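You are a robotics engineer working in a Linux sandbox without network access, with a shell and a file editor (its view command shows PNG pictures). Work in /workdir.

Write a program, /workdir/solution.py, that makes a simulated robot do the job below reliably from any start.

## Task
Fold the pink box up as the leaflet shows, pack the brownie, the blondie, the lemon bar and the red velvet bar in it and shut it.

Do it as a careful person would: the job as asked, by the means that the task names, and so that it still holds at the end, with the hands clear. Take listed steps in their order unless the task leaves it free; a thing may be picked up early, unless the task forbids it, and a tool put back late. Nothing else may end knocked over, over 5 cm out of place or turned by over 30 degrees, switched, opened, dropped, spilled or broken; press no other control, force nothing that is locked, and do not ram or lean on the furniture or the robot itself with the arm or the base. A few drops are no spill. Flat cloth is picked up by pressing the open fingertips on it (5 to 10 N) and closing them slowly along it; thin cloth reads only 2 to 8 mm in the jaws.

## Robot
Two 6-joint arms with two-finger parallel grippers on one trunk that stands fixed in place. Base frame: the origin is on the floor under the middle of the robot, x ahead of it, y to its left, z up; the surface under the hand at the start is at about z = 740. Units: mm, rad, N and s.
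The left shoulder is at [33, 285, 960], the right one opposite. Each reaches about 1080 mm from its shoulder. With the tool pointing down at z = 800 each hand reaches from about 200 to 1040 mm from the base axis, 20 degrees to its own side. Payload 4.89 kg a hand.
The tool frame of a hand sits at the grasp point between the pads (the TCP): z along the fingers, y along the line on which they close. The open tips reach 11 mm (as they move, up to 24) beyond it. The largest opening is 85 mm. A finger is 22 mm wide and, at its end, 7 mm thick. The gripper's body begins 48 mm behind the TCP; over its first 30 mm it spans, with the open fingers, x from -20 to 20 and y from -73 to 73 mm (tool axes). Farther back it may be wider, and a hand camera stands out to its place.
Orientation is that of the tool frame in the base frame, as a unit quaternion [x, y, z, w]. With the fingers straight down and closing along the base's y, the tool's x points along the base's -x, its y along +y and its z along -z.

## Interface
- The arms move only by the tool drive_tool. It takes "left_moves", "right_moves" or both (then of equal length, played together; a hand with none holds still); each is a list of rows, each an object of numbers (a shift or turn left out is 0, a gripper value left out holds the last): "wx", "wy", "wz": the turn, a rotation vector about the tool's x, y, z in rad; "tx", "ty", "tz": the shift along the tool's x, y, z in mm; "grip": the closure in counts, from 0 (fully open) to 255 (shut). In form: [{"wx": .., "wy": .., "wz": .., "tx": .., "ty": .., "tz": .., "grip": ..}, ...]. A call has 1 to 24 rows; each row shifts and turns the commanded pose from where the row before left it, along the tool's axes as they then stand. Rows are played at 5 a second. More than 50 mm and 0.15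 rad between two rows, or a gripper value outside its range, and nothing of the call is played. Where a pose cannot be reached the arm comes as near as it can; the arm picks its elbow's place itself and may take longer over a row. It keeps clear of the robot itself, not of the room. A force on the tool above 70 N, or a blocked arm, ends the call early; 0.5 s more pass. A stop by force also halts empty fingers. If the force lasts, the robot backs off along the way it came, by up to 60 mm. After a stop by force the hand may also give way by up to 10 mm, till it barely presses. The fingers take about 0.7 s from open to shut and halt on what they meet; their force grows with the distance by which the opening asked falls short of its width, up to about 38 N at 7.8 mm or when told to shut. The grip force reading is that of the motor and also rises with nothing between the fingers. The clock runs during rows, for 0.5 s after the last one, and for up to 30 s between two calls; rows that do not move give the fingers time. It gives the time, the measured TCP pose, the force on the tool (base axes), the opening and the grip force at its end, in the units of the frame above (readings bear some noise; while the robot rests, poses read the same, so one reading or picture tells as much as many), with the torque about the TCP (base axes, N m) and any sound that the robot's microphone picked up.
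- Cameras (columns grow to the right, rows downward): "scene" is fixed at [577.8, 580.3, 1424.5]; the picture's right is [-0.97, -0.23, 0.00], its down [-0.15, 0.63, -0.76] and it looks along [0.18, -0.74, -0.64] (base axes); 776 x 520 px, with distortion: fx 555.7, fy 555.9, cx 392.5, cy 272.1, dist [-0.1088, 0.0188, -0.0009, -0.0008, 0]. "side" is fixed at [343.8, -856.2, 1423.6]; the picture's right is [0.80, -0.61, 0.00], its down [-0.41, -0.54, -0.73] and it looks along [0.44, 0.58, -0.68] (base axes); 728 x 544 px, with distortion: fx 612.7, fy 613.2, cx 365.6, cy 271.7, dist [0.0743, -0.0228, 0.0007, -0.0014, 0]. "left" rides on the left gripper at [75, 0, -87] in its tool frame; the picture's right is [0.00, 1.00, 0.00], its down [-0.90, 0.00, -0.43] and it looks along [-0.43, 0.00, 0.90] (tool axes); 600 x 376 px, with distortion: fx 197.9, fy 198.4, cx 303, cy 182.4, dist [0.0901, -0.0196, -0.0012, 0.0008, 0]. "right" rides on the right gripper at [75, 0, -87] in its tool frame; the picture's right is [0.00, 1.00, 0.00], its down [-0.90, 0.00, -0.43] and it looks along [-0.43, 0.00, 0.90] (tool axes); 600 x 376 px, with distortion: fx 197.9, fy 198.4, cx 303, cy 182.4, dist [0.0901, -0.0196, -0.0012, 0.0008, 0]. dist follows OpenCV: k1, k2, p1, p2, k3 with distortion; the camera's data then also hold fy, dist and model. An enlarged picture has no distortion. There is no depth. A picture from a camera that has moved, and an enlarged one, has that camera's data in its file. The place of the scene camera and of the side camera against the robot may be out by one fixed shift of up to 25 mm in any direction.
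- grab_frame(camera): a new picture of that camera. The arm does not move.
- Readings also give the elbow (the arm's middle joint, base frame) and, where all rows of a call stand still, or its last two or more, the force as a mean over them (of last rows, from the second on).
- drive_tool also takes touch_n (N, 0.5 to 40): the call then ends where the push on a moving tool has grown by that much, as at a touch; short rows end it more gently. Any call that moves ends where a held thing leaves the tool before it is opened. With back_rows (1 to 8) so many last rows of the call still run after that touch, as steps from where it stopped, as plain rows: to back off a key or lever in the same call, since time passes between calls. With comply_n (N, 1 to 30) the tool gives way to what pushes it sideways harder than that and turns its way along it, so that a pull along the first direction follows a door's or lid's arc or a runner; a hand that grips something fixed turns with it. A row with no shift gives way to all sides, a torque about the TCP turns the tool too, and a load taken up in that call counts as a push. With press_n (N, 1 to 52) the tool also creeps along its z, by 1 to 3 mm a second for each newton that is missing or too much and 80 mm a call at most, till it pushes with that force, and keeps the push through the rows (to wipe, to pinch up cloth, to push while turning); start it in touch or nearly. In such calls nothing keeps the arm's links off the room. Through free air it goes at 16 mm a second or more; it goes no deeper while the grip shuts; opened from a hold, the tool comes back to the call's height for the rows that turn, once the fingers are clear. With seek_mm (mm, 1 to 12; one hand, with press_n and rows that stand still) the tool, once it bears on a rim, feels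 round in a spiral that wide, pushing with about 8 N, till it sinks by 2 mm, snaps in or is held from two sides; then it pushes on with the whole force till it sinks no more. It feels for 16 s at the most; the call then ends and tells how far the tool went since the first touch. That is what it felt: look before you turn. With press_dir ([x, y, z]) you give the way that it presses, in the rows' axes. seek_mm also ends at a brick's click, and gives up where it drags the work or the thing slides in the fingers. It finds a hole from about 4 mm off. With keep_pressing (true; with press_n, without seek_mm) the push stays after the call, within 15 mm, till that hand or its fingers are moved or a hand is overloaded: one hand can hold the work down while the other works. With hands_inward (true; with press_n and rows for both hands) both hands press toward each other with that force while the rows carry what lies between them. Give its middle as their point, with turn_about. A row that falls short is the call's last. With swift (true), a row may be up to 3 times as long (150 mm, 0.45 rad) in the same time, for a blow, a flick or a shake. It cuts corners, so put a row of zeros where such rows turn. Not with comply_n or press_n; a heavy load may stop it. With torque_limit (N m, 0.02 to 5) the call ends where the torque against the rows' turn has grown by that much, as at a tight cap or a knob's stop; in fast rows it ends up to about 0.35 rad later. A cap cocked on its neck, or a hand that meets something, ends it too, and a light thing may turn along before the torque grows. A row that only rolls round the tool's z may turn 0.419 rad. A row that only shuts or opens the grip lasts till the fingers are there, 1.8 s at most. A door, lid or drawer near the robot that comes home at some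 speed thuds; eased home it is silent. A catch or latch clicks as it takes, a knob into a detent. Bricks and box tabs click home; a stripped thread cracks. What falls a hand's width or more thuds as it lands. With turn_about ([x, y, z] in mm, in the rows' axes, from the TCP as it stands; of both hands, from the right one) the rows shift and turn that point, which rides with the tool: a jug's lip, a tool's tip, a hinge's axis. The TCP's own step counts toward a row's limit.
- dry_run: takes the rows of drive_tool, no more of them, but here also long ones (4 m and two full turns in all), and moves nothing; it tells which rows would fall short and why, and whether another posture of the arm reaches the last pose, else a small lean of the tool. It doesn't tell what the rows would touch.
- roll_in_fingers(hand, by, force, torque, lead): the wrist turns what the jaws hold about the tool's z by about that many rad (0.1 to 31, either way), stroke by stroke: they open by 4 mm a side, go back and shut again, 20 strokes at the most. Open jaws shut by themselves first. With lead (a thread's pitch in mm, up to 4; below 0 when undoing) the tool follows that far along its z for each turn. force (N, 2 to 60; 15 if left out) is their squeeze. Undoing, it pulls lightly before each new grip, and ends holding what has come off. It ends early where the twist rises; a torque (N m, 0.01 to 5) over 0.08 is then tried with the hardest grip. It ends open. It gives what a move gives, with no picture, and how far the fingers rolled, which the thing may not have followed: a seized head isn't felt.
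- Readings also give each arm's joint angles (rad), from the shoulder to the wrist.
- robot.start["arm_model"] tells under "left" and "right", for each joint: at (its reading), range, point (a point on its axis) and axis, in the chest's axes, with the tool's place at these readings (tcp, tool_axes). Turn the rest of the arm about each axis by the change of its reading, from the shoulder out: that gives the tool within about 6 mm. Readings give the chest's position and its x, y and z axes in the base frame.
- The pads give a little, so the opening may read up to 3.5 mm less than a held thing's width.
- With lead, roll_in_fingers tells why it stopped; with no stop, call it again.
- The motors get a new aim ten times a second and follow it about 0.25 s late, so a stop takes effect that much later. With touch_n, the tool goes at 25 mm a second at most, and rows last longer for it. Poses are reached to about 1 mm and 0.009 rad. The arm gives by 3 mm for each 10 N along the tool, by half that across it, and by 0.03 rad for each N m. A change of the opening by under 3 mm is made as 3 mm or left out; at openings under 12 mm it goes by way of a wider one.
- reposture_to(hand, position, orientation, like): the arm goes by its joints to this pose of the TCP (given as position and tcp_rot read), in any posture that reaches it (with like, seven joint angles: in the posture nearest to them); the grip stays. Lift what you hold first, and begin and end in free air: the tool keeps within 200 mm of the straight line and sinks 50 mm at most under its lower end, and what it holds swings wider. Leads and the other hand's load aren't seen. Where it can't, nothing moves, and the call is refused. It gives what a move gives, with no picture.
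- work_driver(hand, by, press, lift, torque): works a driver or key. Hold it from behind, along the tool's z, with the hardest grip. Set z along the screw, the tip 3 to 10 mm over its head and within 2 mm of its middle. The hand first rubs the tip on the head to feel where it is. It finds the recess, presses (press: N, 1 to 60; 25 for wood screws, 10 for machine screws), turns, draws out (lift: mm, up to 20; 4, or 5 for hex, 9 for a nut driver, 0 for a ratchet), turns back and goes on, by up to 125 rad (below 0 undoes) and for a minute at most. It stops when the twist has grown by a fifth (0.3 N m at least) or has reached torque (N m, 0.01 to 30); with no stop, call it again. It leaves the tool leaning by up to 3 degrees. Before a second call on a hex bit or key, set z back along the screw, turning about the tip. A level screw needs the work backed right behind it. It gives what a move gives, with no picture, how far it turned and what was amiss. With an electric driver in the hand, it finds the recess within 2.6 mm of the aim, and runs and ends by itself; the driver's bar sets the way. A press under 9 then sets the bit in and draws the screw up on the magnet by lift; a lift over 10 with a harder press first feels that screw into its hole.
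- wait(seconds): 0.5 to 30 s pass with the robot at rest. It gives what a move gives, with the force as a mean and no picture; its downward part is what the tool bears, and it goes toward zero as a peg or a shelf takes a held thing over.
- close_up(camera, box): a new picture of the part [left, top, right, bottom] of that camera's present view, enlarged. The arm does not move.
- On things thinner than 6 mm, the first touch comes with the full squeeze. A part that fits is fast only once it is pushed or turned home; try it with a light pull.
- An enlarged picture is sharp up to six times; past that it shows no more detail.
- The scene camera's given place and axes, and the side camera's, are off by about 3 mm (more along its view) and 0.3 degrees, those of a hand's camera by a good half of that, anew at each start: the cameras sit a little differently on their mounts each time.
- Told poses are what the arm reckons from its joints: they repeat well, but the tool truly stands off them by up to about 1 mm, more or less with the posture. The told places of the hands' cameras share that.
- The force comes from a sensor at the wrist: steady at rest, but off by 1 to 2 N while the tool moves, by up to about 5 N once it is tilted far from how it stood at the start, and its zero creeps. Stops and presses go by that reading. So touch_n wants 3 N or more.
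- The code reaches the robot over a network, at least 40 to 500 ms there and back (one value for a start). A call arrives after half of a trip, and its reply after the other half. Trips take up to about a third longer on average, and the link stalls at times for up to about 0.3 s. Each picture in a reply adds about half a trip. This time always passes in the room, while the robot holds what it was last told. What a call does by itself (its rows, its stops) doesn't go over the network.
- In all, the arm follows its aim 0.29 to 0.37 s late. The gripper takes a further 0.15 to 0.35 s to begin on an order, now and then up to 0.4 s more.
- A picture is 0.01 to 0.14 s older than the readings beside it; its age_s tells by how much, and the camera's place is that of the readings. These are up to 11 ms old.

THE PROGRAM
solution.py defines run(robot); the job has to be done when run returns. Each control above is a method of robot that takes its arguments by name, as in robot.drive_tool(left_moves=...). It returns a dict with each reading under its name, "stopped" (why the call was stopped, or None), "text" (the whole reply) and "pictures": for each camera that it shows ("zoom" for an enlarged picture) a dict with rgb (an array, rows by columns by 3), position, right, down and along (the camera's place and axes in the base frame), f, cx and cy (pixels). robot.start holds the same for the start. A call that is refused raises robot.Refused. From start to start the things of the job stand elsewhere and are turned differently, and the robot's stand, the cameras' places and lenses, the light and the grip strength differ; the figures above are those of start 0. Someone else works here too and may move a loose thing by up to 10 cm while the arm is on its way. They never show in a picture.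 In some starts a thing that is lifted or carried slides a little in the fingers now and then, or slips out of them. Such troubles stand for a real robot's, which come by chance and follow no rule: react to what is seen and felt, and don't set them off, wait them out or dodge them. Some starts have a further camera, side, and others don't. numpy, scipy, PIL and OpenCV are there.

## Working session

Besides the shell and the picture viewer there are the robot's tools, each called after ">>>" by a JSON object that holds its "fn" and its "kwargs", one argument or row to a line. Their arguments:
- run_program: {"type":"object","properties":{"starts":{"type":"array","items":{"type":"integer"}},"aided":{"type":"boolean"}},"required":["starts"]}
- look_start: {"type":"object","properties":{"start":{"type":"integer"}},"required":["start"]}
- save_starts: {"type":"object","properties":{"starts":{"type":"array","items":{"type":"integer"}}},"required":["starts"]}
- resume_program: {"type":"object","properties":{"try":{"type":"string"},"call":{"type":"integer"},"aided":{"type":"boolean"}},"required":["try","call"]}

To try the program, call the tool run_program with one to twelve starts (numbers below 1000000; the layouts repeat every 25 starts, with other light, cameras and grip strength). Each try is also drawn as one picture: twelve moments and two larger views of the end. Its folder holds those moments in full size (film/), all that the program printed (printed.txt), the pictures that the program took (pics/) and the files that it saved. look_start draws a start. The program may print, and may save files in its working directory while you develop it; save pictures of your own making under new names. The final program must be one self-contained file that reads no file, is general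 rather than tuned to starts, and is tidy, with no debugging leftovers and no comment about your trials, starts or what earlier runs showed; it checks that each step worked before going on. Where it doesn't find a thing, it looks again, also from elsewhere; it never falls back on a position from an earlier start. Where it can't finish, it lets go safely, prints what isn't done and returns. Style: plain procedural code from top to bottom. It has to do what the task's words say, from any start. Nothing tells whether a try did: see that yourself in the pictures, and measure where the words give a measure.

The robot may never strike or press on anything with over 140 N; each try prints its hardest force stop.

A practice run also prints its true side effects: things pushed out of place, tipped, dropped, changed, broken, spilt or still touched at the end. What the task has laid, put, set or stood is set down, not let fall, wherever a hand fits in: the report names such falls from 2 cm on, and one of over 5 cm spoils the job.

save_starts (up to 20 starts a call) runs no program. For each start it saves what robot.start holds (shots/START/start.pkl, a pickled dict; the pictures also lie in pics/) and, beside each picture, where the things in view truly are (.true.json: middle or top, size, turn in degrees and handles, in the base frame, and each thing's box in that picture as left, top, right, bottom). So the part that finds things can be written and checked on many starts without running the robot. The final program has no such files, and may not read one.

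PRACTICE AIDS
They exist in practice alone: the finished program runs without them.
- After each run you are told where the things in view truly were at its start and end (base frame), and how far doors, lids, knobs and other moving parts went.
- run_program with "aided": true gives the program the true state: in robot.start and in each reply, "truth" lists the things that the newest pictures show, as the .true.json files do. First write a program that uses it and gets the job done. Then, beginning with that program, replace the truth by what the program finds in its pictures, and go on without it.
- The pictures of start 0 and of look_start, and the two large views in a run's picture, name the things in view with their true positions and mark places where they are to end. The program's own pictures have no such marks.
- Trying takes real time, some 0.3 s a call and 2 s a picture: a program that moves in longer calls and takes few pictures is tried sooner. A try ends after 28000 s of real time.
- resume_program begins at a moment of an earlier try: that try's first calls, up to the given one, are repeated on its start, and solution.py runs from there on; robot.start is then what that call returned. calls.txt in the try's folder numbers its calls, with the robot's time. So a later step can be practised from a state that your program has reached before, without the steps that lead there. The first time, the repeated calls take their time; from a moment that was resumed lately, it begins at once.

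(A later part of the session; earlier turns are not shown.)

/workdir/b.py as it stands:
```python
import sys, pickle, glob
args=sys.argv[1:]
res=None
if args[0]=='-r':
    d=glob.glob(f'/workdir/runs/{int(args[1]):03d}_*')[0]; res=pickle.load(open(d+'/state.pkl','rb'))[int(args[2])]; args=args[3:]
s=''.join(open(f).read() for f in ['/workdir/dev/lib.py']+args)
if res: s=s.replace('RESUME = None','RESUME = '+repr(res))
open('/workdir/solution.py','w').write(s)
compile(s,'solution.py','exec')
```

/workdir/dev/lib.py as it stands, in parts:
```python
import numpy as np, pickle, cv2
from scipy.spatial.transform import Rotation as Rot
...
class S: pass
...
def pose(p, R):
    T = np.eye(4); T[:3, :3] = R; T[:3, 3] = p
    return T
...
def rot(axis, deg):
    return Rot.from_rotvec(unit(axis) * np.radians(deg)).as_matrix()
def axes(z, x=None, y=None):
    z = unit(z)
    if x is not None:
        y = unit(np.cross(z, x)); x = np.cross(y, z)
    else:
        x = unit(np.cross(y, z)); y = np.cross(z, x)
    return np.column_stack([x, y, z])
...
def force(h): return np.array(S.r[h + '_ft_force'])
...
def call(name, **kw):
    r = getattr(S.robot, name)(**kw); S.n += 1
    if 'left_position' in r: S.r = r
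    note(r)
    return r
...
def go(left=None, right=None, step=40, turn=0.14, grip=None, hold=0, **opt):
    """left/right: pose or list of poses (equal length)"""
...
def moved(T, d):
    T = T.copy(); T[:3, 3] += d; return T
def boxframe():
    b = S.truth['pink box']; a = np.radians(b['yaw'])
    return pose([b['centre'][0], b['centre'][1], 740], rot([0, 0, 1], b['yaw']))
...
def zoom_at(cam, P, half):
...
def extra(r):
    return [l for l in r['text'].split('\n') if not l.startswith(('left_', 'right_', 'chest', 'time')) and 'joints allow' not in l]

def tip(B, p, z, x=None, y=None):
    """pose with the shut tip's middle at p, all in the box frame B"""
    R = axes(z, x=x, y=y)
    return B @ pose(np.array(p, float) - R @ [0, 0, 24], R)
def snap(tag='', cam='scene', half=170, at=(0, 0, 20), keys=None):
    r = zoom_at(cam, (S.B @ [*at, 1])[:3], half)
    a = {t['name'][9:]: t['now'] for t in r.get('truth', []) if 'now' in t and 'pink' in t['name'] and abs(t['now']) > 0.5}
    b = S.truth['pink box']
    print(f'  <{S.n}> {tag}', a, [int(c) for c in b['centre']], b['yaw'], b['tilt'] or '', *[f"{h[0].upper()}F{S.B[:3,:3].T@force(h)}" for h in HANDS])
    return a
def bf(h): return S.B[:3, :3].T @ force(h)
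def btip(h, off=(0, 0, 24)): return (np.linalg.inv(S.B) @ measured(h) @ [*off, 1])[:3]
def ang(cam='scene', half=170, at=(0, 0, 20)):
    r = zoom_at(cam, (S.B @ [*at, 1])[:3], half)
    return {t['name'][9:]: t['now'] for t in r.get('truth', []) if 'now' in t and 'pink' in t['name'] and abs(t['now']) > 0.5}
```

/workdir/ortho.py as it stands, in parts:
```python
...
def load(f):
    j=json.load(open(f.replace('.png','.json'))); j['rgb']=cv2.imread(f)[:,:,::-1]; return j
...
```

>>> {"fn": "run_program", "kwargs": {
  "starts": [6],
  "aided": true
}}

```text
start 6: the program ran to its end; ended at 125 s after 44 calls; force stops 0; side effects: treat box is still touched; picture: runs/012_start6/film.png
truly, at the start (base frame, mm): pink box middle [737.0, -62.0, 741.0], turned 175.0 degrees; brownie middle [864.0, 246.0, 753.0], turned -81.0 degrees; pink box inside top [737.0, -64.0, 743.0], turned 175.0 degrees; blondie middle [919.0, 82.0, 753.0], turned -46.0 degrees; lemon bar middle [739.0, 204.0, 753.0], turned -145.0 degrees; red velvet bar middle [673.0, 279.0, 753.0], turned -77.0 degrees; teal stop peg middle [750.0, 445.0, 761.0], turned 180.0 degrees; peg block middle [750.0, 445.0, 747.0], turned -90.0 degrees; letter t tile middle [715.0, 515.0, 752.0], turned -102.0 degrees; letter a tile middle [785.0, 515.0, 752.0], turned -70.0 degrees; pink box right back ear middle [621.0, -165.0, 741.0], turned to 0.0 degrees (shut 90.0, open 0.0); letter y tile middle [855.0, 515.0, 752.0], turned -74.0 degrees; pink box right side middle [630.0, -54.0, 741.0], turned to -0.0 degrees (shut 90.0, open 0.0); pink box right lid wing middle [622.0, -276.0, 741.0], turned to 0.0 degrees (shut 90.0, open 0.0); letter n tile middle [835.0, 585.0, 752.0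], turned -108.0 degrees; pink box inner wall middle [751.0, 107.0, 741.0], turned to -0.0 degrees (shut 90.0, open 0.0)
truly, at the end (base frame, mm): pink box middle [738.0, -63.0, 741.0], turned 175.0 degrees; brownie middle [864.0, 246.0, 753.0], turned -81.0 degrees; pink box inside top [738.0, -64.0, 743.0], turned 175.0 degrees; blondie middle [919.0, 82.0, 753.0], turned -46.0 degrees; lemon bar middle [739.0, 204.0, 753.0], turned -145.0 degrees; red velvet bar middle [673.0, 279.0, 753.0], turned -77.0 degrees; pink box left side middle [844.0, -71.0, 744.0], turned to 6.5 degrees (shut 90.0, open 0.0); pink box right side middle [631.0, -54.0, 742.0], turned to 0.1 degrees (shut 90.0, open 0.0); pink box front wall middle [747.0, 49.0, 742.0], turned to 0.0 degrees (shut 90.0, open 0.0); pink box right front ear middle [640.0, 58.0, 742.0], turned to 0.0 degrees (shut 90.0, open 0.0); pink box left back ear middle [835.0, -183.0, 744.0], turned to 0.0 degrees (shut 90.0, open 0.0); pink box left front ear middle [854.0, 41.0, 744.0], turned to -0.0 degrees (shut 90.0, open 0.0); pink box wall top middle [749.0, 78.0, 742.0], turned to -0.0 degrees (shut 90.0, open 0.0); pink box back wall middle [729.0, -175.0, 741.0], turned to 0.0 degrees (shut 90.0, open 0.0); pink box right back ear middle [622.0, -165.0, 742.0], turned to 0.1 degrees (shut 90.0, open 0.0); pink box inner wall middle [752.0, 106.0, 742.0], turned to -0.0 degrees (shut 90.0, open 0.0)
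truly, parts that move: pink box right back ear turns from 90 (shut) to 0 (open) degrees: 0 at the start, 0 to 0.1 on the way, 0.1 at the end; pink box right side turns from 90 (shut) to 0 (open) degrees: -0 at the start, -0 to 0.1 on the way, 0.1 at the end; pink box right lid wing turns from 90 (shut) to 0 (open) degrees: 0 at the start, 0 to 0 on the way, 0 at the end; pink box inner wall turns from 90 (shut) to 0 (open) degrees: -0 at the start, -0 to -0 on the way, -0 at the end; pink box left side turns from 90 (shut) to 0 (open) degrees: 0 at the start, 0 to 6.5 on the way, 6.5 at the end; pink box front wall turns from 90 (shut) to 0 (open) degrees: -0 at the start, -0 to -0 on the way, 0 at the end; pink box right front ear turns from 90 (shut) to 0 (open) degrees: -0 at the start, -0 to -0 on the way, 0 at the end; pink box wall top turns from 90 (shut) to 0 (open) degrees: -0 at the start, -0 to -0 on the way, -0 at the end
z0 0.7004319455749126
[-0.7  0.7 -0.2] [-102.3   -0.1   33.8] {'left side': 6.4}
  back [-0.5  0.3 -0.4] {'left side': 6.4}
60 [-1.   0.6 -0.8] {'left side': 6.4}
  back [-0.   0.5 -0.5] {'left side': 6.4}
90 [-0.4  0.9 -0.4] {'left side': 6.4}
  back [-0.1  0.4  0.5] {'left side': 6.4}
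90 [-0.4  0.1 -0.4] {'left side': 6.4}
  back [-0.4 -0.  -0.1] {'left side': 6.4}
105 [-0.   0.5 -0.9] [-74.4  -0.6  36.1] {'left side': 6.4}
  back [0.2 0.  0.1] {'left side': 6.4}
120 [-0.3  0.2 -0.2] [-65.1   0.2  33.3] {'left side': 6.4}
  back [ 0.3  0.  -0.1] {'left side': 6.4}
135 [-0.2  0.1 -0.4] [-57.9   0.   27.2] {'left side': 6.4}
  back [-0.1  0.3 -0.1] {'left side': 6.4}
150 [-0.2  0.3  0. ] [-51.9  -0.2  21. ] {'left side': 6.4}
  back [ 0.5  0.2 -0.3] {'left side': 6.4}
170 [-0.4  0.1  0.2] [-47.2  -0.7   9.4] {'left side': 6.4}
  back [ 0.2  0.7 -0.2] {'left side': 6.4}
  <44> wait {'left side': 6.5} [738, -63, 741] 175.0  LF[ 4.2  1.3 36.7] RF[0.2 0.6 0.1]
```

>>> {"fn": "save_starts", "kwargs": {
  "starts": [31,56,81]
}}

```text
shots/31: start.pkl, pics/000_scene.true.json, pics/000_right.true.json, pics/000_left.true.json, pics/000_side.true.json
shots/56: start.pkl, pics/000_scene.true.json, pics/000_right.true.json, pics/000_left.true.json, pics/000_side.true.json
shots/81: start.pkl, pics/000_scene.true.json, pics/000_right.true.json, pics/000_left.true.json, pics/000_side.true.json
```

```bash
cd /workdir; python3 - <<'E'
import pickle,json
for s in (6,31,56,81):
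    st=pickle.load(open(f'shots/{s}/start.pkl','rb'))
    t=json.load(open(f'shots/{s}/pics/000_scene.true.json'))['things']
    print(s,st['left_position'],st['right_position'],list(st['pictures']),st['pictures']['scene']['position'],[(x['centre'],x['yaw']) for x in t if x['name'] in('pink box','brownie')])
E
ls -l --time-style=full-iso runs/012_start6 runs/012_start6/pics | cut -c24-100 | head -30; cat runs/012_start6/calls.txt | head -12
```

```text
6 [677.0, 365.4, 990.1] [537.1, -161.2, 1060.9] ['scene', 'right', 'left', 'side'] [ 646.2 -579.3 1642.5] [([737.0, -62.0, 741.0], 175.0), ([864.0, 246.0, 753.0], -81.0)]
31 [636.5, 380.4, 1069.8] [533.7, -169.5, 1003.4] ['scene', 'right', 'left', 'side'] [ 459.7 -556.9 1618. ] [([737.0, -62.0, 741.0], 175.0), ([864.0, 246.0, 753.0], -81.0)]
56 [539.6, 245.8, 1013.2] [657.5, -260.4, 1066.7] ['scene', 'right', 'left', 'side'] [ 712.3 -799.8 1409.9] [([737.0, -62.0, 741.0], 175.0), ([864.0, 246.0, 753.0], -81.0)]
81 [616.1, 415.4, 1040.6] [616.4, -129.6, 1016.4] ['scene', 'right', 'left', 'side'] [ 658.1 -603.9 1628.1] [([737.0, -62.0, 741.0], 175.0), ([864.0, 246.0, 753.0], -81.0)]


t     870 1970-01-01 00:00:00.000000000 +0000 calls.txt
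t    4096 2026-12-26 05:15:21.609451602 +0000 film
t 1344140 1970-01-01 00:00:00.000000000 +0000 film.png
t    4096 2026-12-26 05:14:34.864156703 +0000 pics
t     971 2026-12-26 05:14:34.885449631 +0000 printed.txt
t    8347 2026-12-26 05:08:51.672779924 +0000 solution.py
t  226403 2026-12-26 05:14:34.891605423 +0000 state.pkl



t    269 1970-01-01 00:00:00.000000000 +0000 000_left.json
t 274867 1970-01-01 00:00:00.000000000 +0000 000_left.png
t    274 1970-01-01 00:00:00.000000000 +0000 000_right.json
t 280104 1970-01-01 00:00:00.000000000 +0000 000_right.png
t    276 1970-01-01 00:00:00.000000000 +0000 000_scene.json
t 522530 1970-01-01 00:00:00.000000000 +0000 000_scene.png
t    275 1970-01-01 00:00:00.000000000 +0000 000_side.json
t 526736 1970-01-01 00:00:00.000000000 +0000 000_side.png
t    197 1970-01-01 00:00:00.000000000 +0000 011_zoom.json
t 472651 1970-01-01 00:00:00.000000000 +0000 011_zoom.png
t    197 1970-01-01 00:00:00.000000000 +0000 013_zoom.json
t 478469 1970-01-01 00:00:00.000000000 +0000 013_zoom.png
t    197 1970-01-01 00:00:00.000000000 +0000 016_zoom.json
t 474567 1970-01-01 00:00:00.000000000 +0000 016_zoom.png
t    197 1970-01-01 00:00:00.000000000 +0000 018_zoom.json
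t 478391 1970-01-01 00:00:00.000000000 +0000 018_zoom.png
t    197 1970-01-01 00:00:00.000000000 +0000 021_zoom.json
t 470714 1970-01-01 00:00:00.000000000 +0000 021_zoom.png
1 3.3 s drive_tool
2 5.4 s drive_tool
3 7.8 s drive_tool
4 10.1 s drive_tool
5 12.8 s drive_tool
6 15.0 s drive_tool
7 19.9 s drive_tool
8 20.3 s close_up
9 23.1 s drive_tool
10 23.5 s close_up
11 27.2 s drive_tool
12 27.7 s close_up
```

```bash
cd /workdir; python3 - <<'E'
s=open('dev/lib.py').read()
s=s.replace("import numpy as np, pickle, cv2","import numpy as np, pickle, cv2, time")
s=s.replace("    r = getattr(S.robot, name)(**kw); S.n += 1\n","    t0 = time.time(); r = getattr(S.robot, name)(**kw); S.n += 1\n    open('real.txt', 'a').write(f'{S.n} {name} {time.time()-t0:.1f} {r.get(\"time\")} {extra(r)}\\n')\n")
open('dev/lib.py','w').write(s)
E
cat > dev/e4.py <<'E'
def A(robot):
    S.B=B=boxframe()
    H=tip(B,[40,0,3],[-0.45,0.7,-0.75],y=[-1,0,0])
    def L(u,z,v=0): return tip(B,[u-11,v,z],[0,0,-1],x=[1,0,0])
    go(left=moved(H,[0,0,100]),right=moved(L(-140,0),[0,0,120]),grip={'left':255,'right':255})
    go(left=moved(H,[0,0,-17]),right=L(-140,0.5),step=20)
    z0=0.5
    Lh=52; u0=-131
    def arc(a): return L(u0+Lh*(1-np.cos(np.radians(a))),z0+Lh*np.sin(np.radians(a)))
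    go(right=L(u0,z0),step=5)
    r=go(right=[arc(0)]*3+[arc(a) for a in np.linspace(0,30,9)[1:]],press_n=18,press_dir=[1,0,0]); print(bf('right'),btip('right',(11,0,24)),ang())
    def back(u=-140):
        p=btip('right',(11,0,24))
        go(right=[L(u,p[2]+3),L(u,1)],step=25); print('  back',ang())
    back()
    go(right=[L(-132,1)]+[arc(a) for a in (5,10,15,20,25,30,35,40)]+[L(-108,33)],step=8); print(bf('right'),btip('right',(11,0,24)),ang())
    back()
    def on(a,r=35):
        a=np.radians(a); u=-81.4-r*np.cos(a)-1.5*np.sin(a); z=1.5+r*np.sin(a)-1.5*np.cos(a)
        return u,z
    for a in (90,105,120,140,170):
        path=[L(-130,14),L(-118,26),L(-83,30)]
        for b in np.linspace(90,a,(a-90)//15+1)[1:]:
            path.append(L(*on(b,35)))
        go(right=path,step=15,hold=2); print(a,bf('right'),btip('right',(11,0,24)),ang())
        go(right=path[::-1],step=25); print('  back',bf('right'),ang())
    call('wait',seconds=15); snap('wait')
def Bv(robot):
    S.B=B=boxframe()
    H=tip(B,[0,-120,3],[0,-0.7,-0.75],x=[0,1,0])
    def L(v,z): return tip(B,[0,v-11,z],[0,0,-1],x=[0,-1,0])
    go(right=moved(H,[0,0,100]),left=moved(L(-202,0),[0,0,120]),grip={'left':255,'right':255})
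    go(right=moved(H,[0,0,-17]),left=L(-202,0.5),step=20); st()
    z0=0.5; Lh=50; u0=-192
    def arc(a): return L(u0+Lh*(1-np.cos(np.radians(a))),z0+Lh*np.sin(np.radians(a)))
    go(left=L(u0,z0),step=5)
    r=go(left=[arc(0)]*3+[arc(a) for a in np.linspace(0,30,9)[1:]],press_n=18,press_dir=[-1,0,0]); print(bf('left'),btip('left',(-11,0,24)),ang(at=(0,-150,0),half=100))
    def back(u=-202):
        p=btip('left',(11,0,24))
        go(left=[L(u,p[2]+3),L(u,1)],step=25); print('  back',ang(at=(0,-150,0),half=100))
    back()
    go(left=[L(-193,1)]+[arc(a) for a in (5,10,15,20,25,30,35,40)]+[L(-170,33)],step=8); print(bf('left'),btip('left',(-11,0,24)),ang(at=(0,-150,0),half=100))
    back()
    H2=tip(B,[0,0,3],[0,-0.7,-0.75],x=[0,1,0])
    go(right=[moved(H,[0,0,20]),moved(H2,[0,0,20]),moved(H2,[0,0,-17])],step=30)
    for v,z in ((-185,8),(-175,25),(-160,45),(-130,60),(-100,70),(-80,70)):
        go(left=L(v,z),step=10,hold=2); print(v,z,bf('left'),ang(at=(0,-130,0),half=120))
    go(left=L(-200,70),step=25);  print('  back',ang(at=(0,-130,0),half=120))
def C(robot):
    w=[]
    for g in (60,100,120,130,140,160,200,240):
        go(grip={'left':g}); w.append((g,S.r['left_width'],S.r['left_grip_force']))
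    print(w)
    gs=[0]+[x[0] for x in w]; ws=[85.2]+[x[1] for x in w]
    cnt=lambda o: round(np.interp(-o,-np.array(ws),gs))
    for n,o in (('brownie',45),('blondie',43.5),('lemon bar',42),('red velvet bar',40)):
        t=S.truth[n]; a=(t['yaw']+45)%90-45
        T=pose([t['centre'][0],t['centre'][1],740+3+22],rot([0,0,1],a)@axes([0,0,-1],x=[-1,0,0]))
        go(left=[moved(T,[0,0,60]),T],grip={'left':40})
        go(grip={'left':cnt(o)},hold=2); a=(S.r['left_width'],S.r['left_grip_force'])
        go(left=moved(T,[0,0,30]),hold=2); 
        r=zoom_at('left',T[:3,3],60)
        print(n,o,cnt(o),a,S.r['left_width'],S.r['left_grip_force'],force('left'),S.truth[n]['centre'])
        go(left=T); go(grip={'left':40}); go(left=moved(T,[0,0,60]))
def main(robot):
    {677:A,636:Bv,539:C}[int(robot.start['left_position'][0])](robot)
E
python3 b.py dev/e4.py
```

```text
(no output)
```

>>> {"fn": "run_program", "kwargs": {
  "starts": [6,31,56],
  "aided": true
}}

```text
start 6: the program ran to its end; ended at 72 s after 33 calls; force stops 0; side effects: treat box is still touched; picture: runs/014_start6/film.png
truly, at the start (base frame, mm): pink box middle [737.0, -62.0, 741.0], turned 175.0 degrees; brownie middle [864.0, 246.0, 753.0], turned -81.0 degrees; pink box inside top [737.0, -64.0, 743.0], turned 175.0 degrees; blondie middle [919.0, 82.0, 753.0], turned -46.0 degrees; lemon bar middle [739.0, 204.0, 753.0], turned -145.0 degrees; red velvet bar middle [673.0, 279.0, 753.0], turned -77.0 degrees; teal stop peg middle [750.0, 445.0, 761.0], turned 180.0 degrees; peg block middle [750.0, 445.0, 747.0], turned -90.0 degrees; letter t tile middle [715.0, 515.0, 752.0], turned -102.0 degrees; letter a tile middle [785.0, 515.0, 752.0], turned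 -70.0 degrees; pink box right back ear middle [621.0, -165.0, 741.0], turned to 0.0 degrees (shut 90.0, open 0.0); letter y tile middle [855.0, 515.0, 752.0], turned -74.0 degrees; pink box right side middle [630.0, -54.0, 741.0], turned to -0.0 degrees (shut 90.0, open 0.0); pink box right lid wing middle [622.0, -276.0, 741.0], turned to 0.0 degrees (shut 90.0, open 0.0); letter n tile middle [835.0, 585.0, 752.0], turned -108.0 degrees; pink box inner wall middle [751.0, 107.0, 741.0], turned to -0.0 degrees (shut 90.0, open 0.0)
truly, at the end (base frame, mm): pink box middle [738.0, -63.0, 741.0], turned 175.0 degrees; brownie middle [864.0, 246.0, 753.0], turned -81.0 degrees; pink box inside top [737.0, -64.0, 743.0], turned 175.0 degrees; blondie middle [919.0, 82.0, 753.0], turned -46.0 degrees; lemon bar middle [739.0, 204.0, 753.0], turned -145.0 degrees; red velvet bar middle [673.0, 279.0, 753.0], turned -77.0 degrees; pink box left side middle [820.0, -70.0, 767.0], turned to 87.5 degrees (shut 90.0, open 0.0); pink box right side middle [631.0, -54.0, 742.0], turned to 0.2 degrees (shut 90.0, open 0.0); pink box front wall middle [747.0, 49.0, 742.0], turned to 0.0 degrees (shut 90.0, open 0.0); pink box left front ear middle [846.0, 36.0, 766.0], turned to -35.1 degrees (shut 90.0, open 0.0); pink box left back ear middle [827.0, -177.0, 766.0], turned to -35.1 degrees (shut 90.0, open 0.0); pink box right front ear middle [640.0, 58.0, 742.0], turned to 0.0 degrees (shut 90.0, open 0.0); pink box wall top middle [749.0, 78.0, 742.0], turned to -0.0 degrees (shut 90.0, open 0.0); pink box back wall middle [728.0, -175.0, 741.0], turned to 0.1 degrees (shut 90.0, open 0.0); pink box right back ear middle [622.0, -165.0, 742.0], turned to 0.1 degrees (shut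 90.0, open 0.0); pink box inner wall middle [752.0, 106.0, 742.0], turned to -0.0 degrees (shut 90.0, open 0.0)
truly, parts that move: pink box right back ear turns from 90 (shut) to 0 (open) degrees: 0 at the start, 0 to 0.1 on the way, 0.1 at the end; pink box right side turns from 90 (shut) to 0 (open) degrees: -0 at the start, -0 to 0.2 on the way, 0.2 at the end; pink box right lid wing turns from 90 (shut) to 0 (open) degrees: 0 at the start, 0 to 0 on the way, 0 at the end; pink box inner wall turns from 90 (shut) to 0 (open) degrees: -0 at the start, -0 to -0 on the way, -0 at the end; pink box left side turns from 90 (shut) to 0 (open) degrees: 0 at the start, 0 to 156.7 on the way, 87.5 at the end; pink box front wall turns from 90 (shut) to 0 (open) degrees: -0 at the start, -0 to -0 on the way, 0 at the end; pink box right front ear turns from 90 (shut) to 0 (open) degrees: -0 at the start, -0 to -0 on the way, 0 at the end; pink box wall top turns from 90 (shut) to 0 (open) degrees: -0 at the start, -0 to -0 on the way, -0 at the end
[-11.3  -0.4   0.7] [-124.9   -0.1   28.4] {'left side': 33.0}
  back {'left side': 11.8}
[-6.1  1.1  3.1] [-106.3   -0.1   34. ] {'left side': 62.9}
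  back {'left side': 30.4}
90 [-6.2 -1.3 -0.6] [-80.5  -0.1  28.8] {'left side': 95.7}
  back [ 0.4  0.6 -0.7] {'left side': 49.9}
105 [-4.9  0.4 -1.5] [-71.    0.6  33.9] {'left side': 111.4}
  back [ 0.3  0.6 -0.4] {'left side': 59.1}
120 [-4.8  0.5  0.5] [-61.6   0.5  31. ] {'left side': 127.2}
  back [-0.4  0.6 -0.3] {'left side': 68.7}
140 [-10.1   0.7   3.3] [-54.5   0.9  27.1] {'left side': 139.8, 'left back ear': -10.6, 'left front ear': -10.6}
  back [-0.   0.4  0. ] {'left side': 77.4}
170 [-18.5   1.8  17.7] [-50.9   0.6  20.3] {'left side': 156.7, 'left back ear': -60.7, 'left front ear': -60.7}
  back [ 0.1  0.3 -0.5] {'left side': 87.5, 'left front ear': -35.1, 'left back ear': -35.1}
  <33> wait {'left side': 87.5, 'left front ear': -35.1, 'left back ear': -35.1} [738, -63, 741] 175.0  LF[ 7.1  1.4 49.1] RF[ 0.4  0.4 -0.4]

start 31: the program ran to its end; ended at 32 s after 26 calls; force stops 0; side effects: treat box is still touched; picture: runs/014_start31/film.png
truly, at the start (base frame, mm): pink box middle [737.0, -62.0, 741.0], turned 175.0 degrees; brownie middle [864.0, 246.0, 753.0], turned -81.0 degrees; pink box inside top [737.0, -64.0, 743.0], turned 175.0 degrees; blondie middle [919.0, 82.0, 753.0], turned -46.0 degrees; lemon bar middle [739.0, 204.0, 753.0], turned -145.0 degrees; red velvet bar middle [673.0, 279.0, 753.0], turned -77.0 degrees; pink box right back ear middle [621.0, -165.0, 741.0], turned to 0.0 degrees (shut 90.0, open 0.0); pink box right lid wing middle [622.0, -276.0, 741.0], turned to 0.0 degrees (shut 90.0, open 0.0); pink box right side middle [630.0, -54.0, 741.0], turned to -0.0 degrees (shut 90.0, open 0.0); pink box back wall middle [728.0, -174.0, 741.0], turned to -0.0 degrees (shut 90.0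, open 0.0); teal stop peg middle [750.0, 445.0, 761.0], turned 180.0 degrees; pink box lid middle [719.0, -281.0, 741.0], turned to 0.0 degrees (shut 90.0, open 0.0); peg block middle [750.0, 445.0, 747.0], turned -90.0 degrees; letter t tile middle [715.0, 515.0, 752.0], turned -102.0 degrees; pink box right front ear middle [639.0, 58.0, 741.0], turned to -0.0 degrees (shut 90.0, open 0.0); letter a tile middle [785.0, 515.0, 752.0], turned -70.0 degrees
truly, at the end (base frame, mm): pink box middle [738.0, -62.0, 741.0], turned 175.0 degrees; brownie middle [864.0, 246.0, 753.0], turned -81.0 degrees; pink box inside top [738.0, -64.0, 743.0], turned 175.0 degrees; blondie middle [919.0, 82.0, 753.0], turned -46.0 degrees; lemon bar middle [739.0, 204.0, 753.0], turned -145.0 degrees; red velvet bar middle [673.0, 279.0, 753.0], turned -77.0 degrees; pink box inner wall middle [750.0, 77.0, 802.0], turned to 26.8 degrees (shut 90.0, open 0.0); pink box wall top middle [749.0, 66.0, 776.0], turned to 4.3 degrees (shut 90.0, open 0.0); pink box back wall middle [729.0, -174.0, 741.0], turned to 0.1 degrees (shut 90.0, open 0.0); pink box right side middle [632.0, -53.0, 741.0], turned to 0.1 degrees (shut 90.0, open 0.0); pink box left side middle [845.0, -71.0, 741.0], turned to 0.1 degrees (shut 90.0, open 0.0); pink box front wall middle [747.0, 44.0, 758.0], turned to 39.4 degrees (shut 90.0, open 0.0); pink box right back ear middle [623.0, -165.0, 742.0], turned to 0.1 degrees (shut 90.0, open 0.0); pink box left back ear middle [836.0, -182.0, 742.0], turned to 0.1 degrees (shut 90.0, open 0.0); pink box right front ear middle [641.0, 59.0, 742.0], turned to 0.3 degrees (shut 90.0, open 0.0); pink box left front ear middle [854.0, 42.0, 742.0], turned to 0.3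 degrees (shut 90.0, open 0.0)
truly, parts that move: pink box right back ear turns from 90 (shut) to 0 (open) degrees: 0 at the start, 0 to 0.1 on the way, 0.1 at the end; pink box right lid wing turns from 90 (shut) to 0 (open) degrees: 0 at the start, 0 to 0 on the way, 0 at the end; pink box right side turns from 90 (shut) to 0 (open) degrees: -0 at the start, -0 to 0.1 on the way, 0.1 at the end; pink box back wall turns from 90 (shut) to 0 (open) degrees: -0 at the start, -0.5 to 0.1 on the way, 0.1 at the end; pink box lid turns from 90 (shut) to 0 (open) degrees: 0 at the start, 0 to 0 on the way, 0 at the end; pink box right front ear turns from 90 (shut) to 0 (open) degrees: -0 at the start, -0 to 0.3 on the way, 0.3 at the end; pink box front wall turns from 90 (shut) to 0 (open) degrees: -0 at the start, -0 to 82.1 on the way, 39.4 at the end; pink box wall top turns from 90 (shut) to 0 (open) degrees: -0 at the start, -0 to 15.6 on the way, 4.3 at the end
[2]  t=6 L err[ 1.2 -0.1  0.4] F[ 0.2 -0.1  0.3] w0.0 R err[-0.1  0.2 24.5] F[-13.9  -3.3  49.3] w0.0
[  2.8 -13.5   3.1] [  -0.9 -186.2   27.5] {'wall top': 15.6, 'inner wall': 16.2}
  back {'wall top': 1.3}
[ 0.  -3.8  0.9] [   0.2 -165.1   32.2] {'inner wall': 51.4, 'wall top': 14.7}
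  back {'inner wall': 22.8, 'wall top': 3.7}
-185 8 [-0.5 -6.2  3.4] {'inner wall': 36.0, 'wall top': 5.9}
-175 25 [-1.8 -2.4  0.6] {'inner wall': 41.3, 'wall top': 10.5, 'front wall': 6.8}
-160 45 [ 0.4 -2.1 -1.8] {'inner wall': 42.6, 'wall top': 11.9, 'front wall': 20.1}
-130 60 [ 1.1 -5.   2.7] {'inner wall': 51.6, 'wall top': 15.5, 'front wall': 38.6}
-100 70 [-1.3 -2.9  2.7] {'inner wall': 51.3, 'wall top': 14.6, 'front wall': 65.3}
-80 70 [-1.3 -1.5  3.5] {'inner wall': 49.2, 'wall top': 13.7, 'front wall': 82.1}
  back {'inner wall': 26.8, 'wall top': 4.3, 'front wall': 39.4}

start 56: the program ran to its end; ended at 50 s after 36 calls; force stops 0; side effects: red velvet bar broken; picture: runs/014_start56/film.png
truly, at the start (base frame, mm): pink box middle [737.0, -62.0, 741.0], turned 175.0 degrees; brownie middle [864.0, 246.0, 753.0], turned -81.0 degrees; pink box inside top [737.0, -64.0, 743.0], turned 175.0 degrees; blondie middle [919.0, 82.0, 753.0], turned -46.0 degrees; lemon bar middle [739.0, 204.0, 753.0], turned -145.0 degrees; red velvet bar middle [673.0, 279.0, 753.0], turned -77.0 degrees; pink box right lid wing middle [622.0, -276.0, 741.0], turned to 0.0 degrees (shut 90.0, open 0.0); pink box lid middle [719.0, -281.0, 741.0], turned to 0.0 degrees (shut 90.0, open 0.0); pink box right back ear middle [621.0, -165.0, 741.0], turned to 0.0 degrees (shut 90.0, open 0.0); pink box back wall middle [728.0, -174.0, 741.0], turned to -0.0 degrees (shut 90.0, open 0.0); pink box right front ear middle [639.0, 58.0, 741.0], turned to -0.0 degrees (shut 90.0, open 0.0); pink box lid flap middle [711.0, -383.0, 741.0], turned to 0.0 degrees (shut 90.0, open 0.0); pink box left lid wing middle [816.0, -292.0, 741.0], turned to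 0.0 degrees (shut 90.0, open 0.0); pink box inner wall middle [751.0, 107.0, 741.0], turned to -0.0 degrees (shut 90.0, open 0.0); pink box left back ear middle [835.0, -182.0, 741.0], turned to 0.0 degrees (shut 90.0, open 0.0); pink box wall top middle [748.0, 78.0, 741.0], turned to -0.0 degrees (shut 90.0, open 0.0)
truly, at the end (base frame, mm): pink box middle [737.0, -62.0, 741.0], turned 175.0 degrees; brownie middle [864.0, 247.0, 753.0], turned -81.0 degrees; pink box inside top [737.0, -64.0, 743.0], turned 175.0 degrees; blondie middle [919.0, 83.0, 753.0], turned -46.0 degrees; lemon bar middle [739.0, 205.0, 753.0], turned -145.0 degrees; red velvet bar middle [673.0, 281.0, 751.0], turned -77.0 degrees; teal stop peg middle [750.0, 445.0, 761.0], turned 180.0 degrees; peg block middle [750.0, 445.0, 747.0], turned -90.0 degrees; pink box inner wall middle [751.0, 107.0, 741.0], turned to -0.0 degrees (shut 90.0, open 0.0); pink box wall top middle [748.0, 78.0, 741.0], turned to -0.0 degrees (shut 90.0, open 0.0); pink box right front ear middle [639.0, 58.0, 741.0], turned to -0.0 degrees (shut 90.0, open 0.0); letter t tile middle [715.0, 515.0, 752.0], turned -102.0 degrees; pink box front wall middle [746.0, 50.0, 741.0], turned to -0.0 degrees (shut 90.0, open 0.0); letter a tile middle [785.0, 515.0, 752.0], turned -70.0 degrees; letter y tile middle [855.0, 515.0, 752.0], turned -74.0 degrees; pink box left front ear middle [853.0, 41.0, 741.0], turned to -0.0 degrees (shut 90.0, open 0.0)
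truly, parts that move: pink box right lid wing turns from 90 (shut) to 0 (open) degrees: 0 at the start, 0 to 0 on the way, 0 at the end; pink box lid turns from 90 (shut) to 0 (open) degrees: 0 at the start, 0 to 0 on the way, 0 at the end; pink box right back ear turns from 90 (shut) to 0 (open) degrees: 0 at the start, 0 to 0 on the way, 0 at the end; pink box back wall turns from 90 (shut) to 0 (open) degrees: -0 at the start, -0 to -0 on the way, -0 at the end; pink box right front ear turns from 90 (shut) to 0 (open) degrees: -0 at the start, -0 to -0 on the way, -0 at the end; pink box lid flap turns from 90 (shut) to 0 (open) degrees: 0 at the start, 0 to 0 on the way, 0 at the end; pink box left lid wing turns from 90 (shut) to 0 (open) degrees: 0 at the start, 0 to 0 on the way, 0 at the end; pink box inner wall turns from 90 (shut) to 0 (open) degrees: -0 at the start, -0 to -0 on the way, -0 at the end
[(60, 65.1, 0.2), (100, 52.5, 0.0), (120, 45.1, 0.1), (130, 41.1, 0.1), (140, 38.5, 0.1), (160, 31.1, 0.0), (200, 18.5, 0.1), (240, 4.8, 0.0)]
brownie 45 120 (45.5, 0.9) 45.1 0.7 [-0.3 -0.1 -0.9] [864.0, 247.0, 782.0]
blondie 43.5 124 (42.5, 1.2) 42.5 1.0 [-0.7  0.5 -0.9] [919.0, 83.0, 782.0]
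lemon bar 42 128 (42.9, 0.8) 42.9 1.5 [-1.  -0.5 -1.6] [739.0, 205.0, 782.0]
  stopped: stopped in row 3 (left hand): the held thing left the tool; the commanded pose is now the measured one
red velvet bar 40 134 (40.7, 13.8) 40.3 0.1 [-0.7 -0.1 -0.9] [673.0, 280.0, 753.0]
```

```bash
cd /workdir; ls -l --time-style=full-iso runs/*/solution.py runs/*/printed.txt | tail -7 | cut -c30-130
```

```text
7 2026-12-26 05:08:51.672779924 +0000 runs/012_start6/solution.py
8 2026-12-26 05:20:44.621465226 +0000 runs/014_start31/printed.txt
5 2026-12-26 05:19:01.447764439 +0000 runs/014_start31/solution.py
8 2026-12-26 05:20:31.569464676 +0000 runs/014_start56/printed.txt
5 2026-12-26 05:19:06.949060694 +0000 runs/014_start56/solution.py
0 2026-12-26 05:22:50.157470521 +0000 runs/014_start6/printed.txt
5 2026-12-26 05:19:06.768934615 +0000 runs/014_start6/solution.py
```

```bash
cd /workdir
cat > dev/kin.py <<'E'
import numpy as np, pickle
from scipy.spatial.transform import Rotation as Rot
AM = pickle.load(open('/workdir/shots/0/start.pkl','rb'))['arm_model']
J = [0,1,3,4,5,6]
def rod(a,t):
    K=np.array([[0,-a[2],a[1]],[a[2],0,-a[0]],[-a[1],a[0],0]]); return np.eye(3)+np.sin(t)*K+(1-np.cos(t))*K@K
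def fk(h,q):
    m=AM[h]; R=np.eye(3); t=np.array([0,0,960.]); P=[];A=[]
    for k,j in enumerate(J):
        p=np.array(m['point'][j]); a=np.array(m['axis'][j]); a=a/np.linalg.norm(a)
        P.append(R@p+t); A.append(R@a)
        Q=rod(a,q[k]-m['at'][j]); t=t+R@(p-Q@p); R=R@Q
    T=np.eye(4); T[:3,:3]=R@np.array(m['tool_axes']).T; T[:3,3]=R@np.array(m['tcp'])+t
    return T,np.array(P),np.array(A)
def q0(h): return np.array(AM[h]['at'])[J]
def lim(h): return np.array(AM[h]['range'])[J]
def ik(h,T,q=None,it=40):
    q=q0(h) if q is None else q.copy(); L=lim(h)
    for i in range(it):
        F,P,A=fk(h,q)
        e=np.r_[T[:3,3]-F[:3,3],300*Rot.from_matrix(T[:3,:3]@F[:3,:3].T).as_rotvec()]
        if np.linalg.norm(e)<0.2: break
        Jm=np.vstack([np.cross(A,F[:3,3]-P).T,300*A.T])
        d=Jm.T@np.linalg.solve(Jm@Jm.T+25*np.eye(6),e)
        d*=min(1,0.4/np.abs(d).max())
        q=np.clip(q+d,L[:,0],L[:,1])
    return q,np.linalg.norm(e)
def tipz(w): return 11+13*np.sqrt(max(0,1-(w/85.2)**2.2))
def caps(h,q,w=0):
    """name, a, b, r"""
    T,P,A=fk(h,q); R=T[:3,:3]; p=T[:3,3]; z=R[:,2]; W=p-242*z
    t=lambda *v:p+R@np.array(v,float)
    n=(P[3]-P[4]); n/=np.linalg.norm(n); m=W-P[4]; m/=np.linalg.norm(m)
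    e=P[2]-n*131
    C=[('upper',P[1],e,55),('elbow',e,P[2],60),('fore',P[2],P[3],42),('w1',P[3]+n*15,P[4],45),('w2',P[4]-m*15,W,42),('w3',W-z*15,t(0,0,-130),42),('body',t(0,0,-130),t(0,0,-85),38),
       ('cam',t(78,0,-90),t(78,0,-92),22),('camarm',t(30,0,-120),t(75,0,-95),10)]
    tz=tipz(w); y=w/2
    for s in (1,-1):
        for x in (-6,6):
            C.append(('pad',t(x,s*(y+4),tz-5),t(x,s*(y+6),tz-38),5))
        C.append(('link',t(0,s*(y+9),tz-42),t(0,s*13,-70),13))
        C.append(('link',t(0,s*(y+26),tz-48),t(0,s*(50+y*.3),-68-0*y),13))
    return C
def segd(a,b,c,d):
    s=np.linspace(0,1,9)[:,None]; p=a+(b-a)*s
    v=d-c; k=np.clip((p-c)@v/max(v@v,1e-9),0,1); return np.linalg.norm(p-c-k[:,None]*v,axis=1).min()
def clear(C1,C2):
    return min((segd(a,b,c,d)-r-s,n,m) for n,a,b,r in C1 for m,c,d,s in C2)
def lowest(C): return min((min(a[2],b[2])-r-740,n) for n,a,b,r in C if n!='pad')
E
cat > t1.py <<'E'
import sys; sys.path.insert(0,'dev')
from lib import *; from kin import *
for name,z in (('vert',[0,0,-1]),('30 to -y',[0,-.577,-1]),('45 to -y',[0,-1,-1]),('30 to +x',[.577,0,-1]),('30 diag',[.41,-.41,-1]),('45 diag',[.707,-.707,-1]),('30 to +y',[0,.577,-1]),('30 to -x',[-.577,0,-1])):
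    out=[]
    for x in (600,660,730,800,860,920):
        R=axes(z,x=[-1,0,0]); q=None; best=None
        for y in range(300,-700,-10):
            q,e=ik('left',pose(np.array([x,y,745])-R@[0,0,24],R),q)
            if e<1 and q[2]>0.15: best=y
            elif best is not None: break
        out.append(best)
    print(name,out)
E
python3 t1.py; cat runs/014_start6/real.txt | head -12 | cut -c1-100
```

```text
vert [-320, -280, -210, -130, -40, 90]
30 to -y [-450, -400, -340, -260, -170, -50]
45 to -y [-490, -440, -380, -300, -210, -90]
30 to +x [-400, -370, -320, -260, -200, -130]
30 diag [-460, -430, -370, -310, -250, -160]
45 diag [-500, -470, -420, -360, -300, -220]
30 to +y [-180, -140, -70, 10, 100, 220]
30 to -x [-190, -120, 0, 170, None, None]
1 drive_tool 3.5 3.4 []
2 drive_tool 4.9 6.6 []
3 drive_tool 4.1 8.0 []
4 drive_tool 7.3 11.3 []
5 close_up 2.1 None ['3.12 times; it has an f, cx and cy of its own']
6 drive_tool 5.3 13.7 []
7 close_up 2.0 None ['3.12 times; it has an f, cx and cy of its own']
8 drive_tool 10.3 17.6 []
9 close_up 3.5 None ['3.12 times; it has an f, cx and cy of its own']
10 drive_tool 6.7 20.1 []
11 close_up 2.3 None ['3.12 times; it has an f, cx and cy of its own']
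12 drive_tool 10.1 23.6 []
```

```bash
cd /workdir; sed -i 's/^def tipz.*/def tipz(w): return np.sqrt(57.5**2-(w\/2-5.7)**2)-33.2/' dev/kin.py; cat >> dev/lib.py <<'E'
def tipz(w): return np.sqrt(57.5 ** 2 - (w / 2 - 5.7) ** 2) - 33.2
def at(B, p, off, z, x=None, y=None):
    R = axes(z, x=x, y=y)
    return B @ pose(np.array(p, float) - R @ np.array(off, float), R)
def cnt(w): return round(float(np.interp(w, [0, 4.8, 18.5, 31.1, 45.1, 52.5, 65.1, 85.2], [255, 240, 200, 160, 120, 100, 60, 0])))
def sind(a): return np.sin(np.radians(a))
def cosd(a): return np.cos(np.radians(a))
E
cat > dev/e5.py <<'E'
def T1(robot):
    S.B=B=boxframe()
    H=tip(B,[50,0,3],[-0.45,0.7,-0.75],y=[-1,0,0])
    off=(0,-42.6,11.2)
    def L(u,z): return at(B,[u,0,z],off,[0.07,0,-1],y=[1,0,0])
    print(L(0,0)[:3,:3])
    go(left=moved(H,[0,0,100]),right=moved(L(-140,0),[0,0,120]),grip={'left':255,'right':0})
    go(left=moved(H,[0,0,-12]),right=L(-140,5),step=25)
    go(right=L(-140,-3),step=2,touch_n=3); z0=btip('right',off)[2]; print('z0',z0)
    go(left=moved(S.cmd['left'],[0,0,-12]),right=L(-136,z0+.2),hold=2)
    Lh=52; u0=-132.5
    def arc(a): return L(u0+Lh*(1-cosd(a)),z0+Lh*sind(a))
    for pn,amax in ((4,14),(7,14),(10,14),(10,50)):
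        go(right=[L(-138,z0+5),L(-136,z0),L(u0,z0)],step=10)
        go(right=[arc(0)]*4+[arc(a) for a in np.linspace(0,amax,amax//4+1)[1:]],press_n=pn,press_dir=[0,1,0]); print(pn,bf('right'),btip('right',off),S.r['right_width'],ang())
def T2(robot):
    S.B=B=boxframe()
    H=tip(B,[40,0,3],[-0.45,0.7,-0.75],y=[-1,0,0])
    def L(u,z,v=0): return tip(B,[u-11,v,z],[0,0,-1],x=[1,0,0])
    go(left=moved(H,[0,0,100]),right=moved(L(-140,0),[0,0,120]),grip={'left':255,'right':255})
    go(left=moved(H,[0,0,-17]),right=L(-140,0.5),step=25)
    z0=0.5; Lh=52; u0=-131
    def arc(a): return L(u0+Lh*(1-cosd(a)),z0+Lh*sind(a))
    go(right=L(u0,z0),step=5)
    go(right=[arc(0)]*3+[arc(a) for a in np.linspace(0,30,9)[1:]],press_n=18,press_dir=[1,0,0])
    def on(a,r=35): return -81.4-r*cosd(a)-1.5*sind(a),1.5+r*sind(a)-1.5*cosd(a)
    go(right=[L(-140,30),L(-138,1),L(-132,1)]+[arc(a) for a in (8,16,24,32,40)]+[L(-108,33),L(-83,30)]+[L(*on(b,42)) for b in (110,130,145)],step=20); print(bf('right'),btip('right',(11,0,24)),ang())
    for b in (155,165,172):
        go(right=L(*on(b,45)),hold=2); print(b,bf('right'),btip('right',(11,0,24)),ang())
    go(right=[L(*on(b,42)) for b in (145,120,90)]+[L(-95,45)],step=25); print('back',ang())
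    # back ear of the left side: hinge at u=-83, v=83.2
    def E(a,r=42,z=22):
        p=np.array([-83+r*sind(a)-12*cosd(a),83.2+r*cosd(a)+12*sind(a),z]); return tip(B,p,[0,0,-1],x=[1,0,0])
    go(left=[moved(H,[0,0,20]),tip(B,[30,-60,25],[-0.2,0.6,-0.75],y=[-1,0,0]),tip(B,[30,-60,-8],[-0.2,0.6,-0.75],y=[-1,0,0])])
    go(right=[L(-120,70),moved(E(-60),[0,0,50]),E(-60)])
    for a in (90,130,160):
        go(right=[E(b) for b in np.arange(-20,a+1,10)],hold=1); print('ear',a,bf('right'),ang())
        go(right=[E(b) for b in np.arange(a,-21,-30)]); print('  back',ang())
def T3(robot):
    S.B=B=boxframe()
    for g,dz,f in ((0,11.2,10),(255,24,10),(0,11.2,25)):
        S.B=B=boxframe()
        def L(v,z): return at(B,[0,v,z],(0,0,dz),[0,0,-1],x=[1,0,0])
        go(right=[L(150,60),L(150,10)],grip={'right':g})
        go(right=L(150,-2),step=2,touch_n=3); z0=btip('right',(0,0,dz))[2]
        go(right=L(150,z0-f/2.1),hold=2); f0=bf('right')
        go(right=L(170,z0-f/2.1),step=4,hold=2); print(g,'z0',z0,f0,bf('right'),S.r['right_width']); 
        go(right=L(170,40)); snap()
    B=S.B=boxframe()
    # unfold law on the lid flap
    H=tip(B,[0,250,3],[-0.2,0.8,-0.75],y=[-1,0,0])
    def L(v,z): return tip(B,[0,v+11,z],[0,0,-1],x=[0,1,0])
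    go(left=moved(H,[0,0,100]),right=moved(L(352,0),[0,0,120]),grip={'left':255,'right':255})
    go(left=moved(H,[0,0,-17]),right=L(352,0.5),step=25); st()
    z0=0.5; Lh=43; u0=342
    def arc(a): return L(u0-Lh*(1-cosd(a)),z0+Lh*sind(a))
    k=dict(at=(0,300,10),half=120)
    go(right=L(u0,z0),step=5)
    go(right=[arc(0)]*3+[arc(a) for a in np.linspace(0,30,9)[1:]],press_n=18,press_dir=[-1,0,0]); print(bf('right'),ang(**k))
    go(right=[L(350,25),L(349,1),L(343,1)]+[arc(a) for a in (8,16,24,32,40)]+[L(322,28),L(302,25)],step=20,hold=2); print(bf('right'),ang(**k))
    go(right=[L(340,28),L(340,60),L(290,60)]); print('back',ang(**k))
    go(right=[L(305,40),L(312,20),L(320,12),L(322,3)],step=10,hold=2); print('flat',bf('right'),ang(**k))
    go(right=L(322,60)); print('back',ang(**k))
def main(robot):
    {677:T1,636:T2,539:T3}[int(robot.start['left_position'][0])](robot)
E
python3 b.py dev/e5.py
```

```text
(no output)
```

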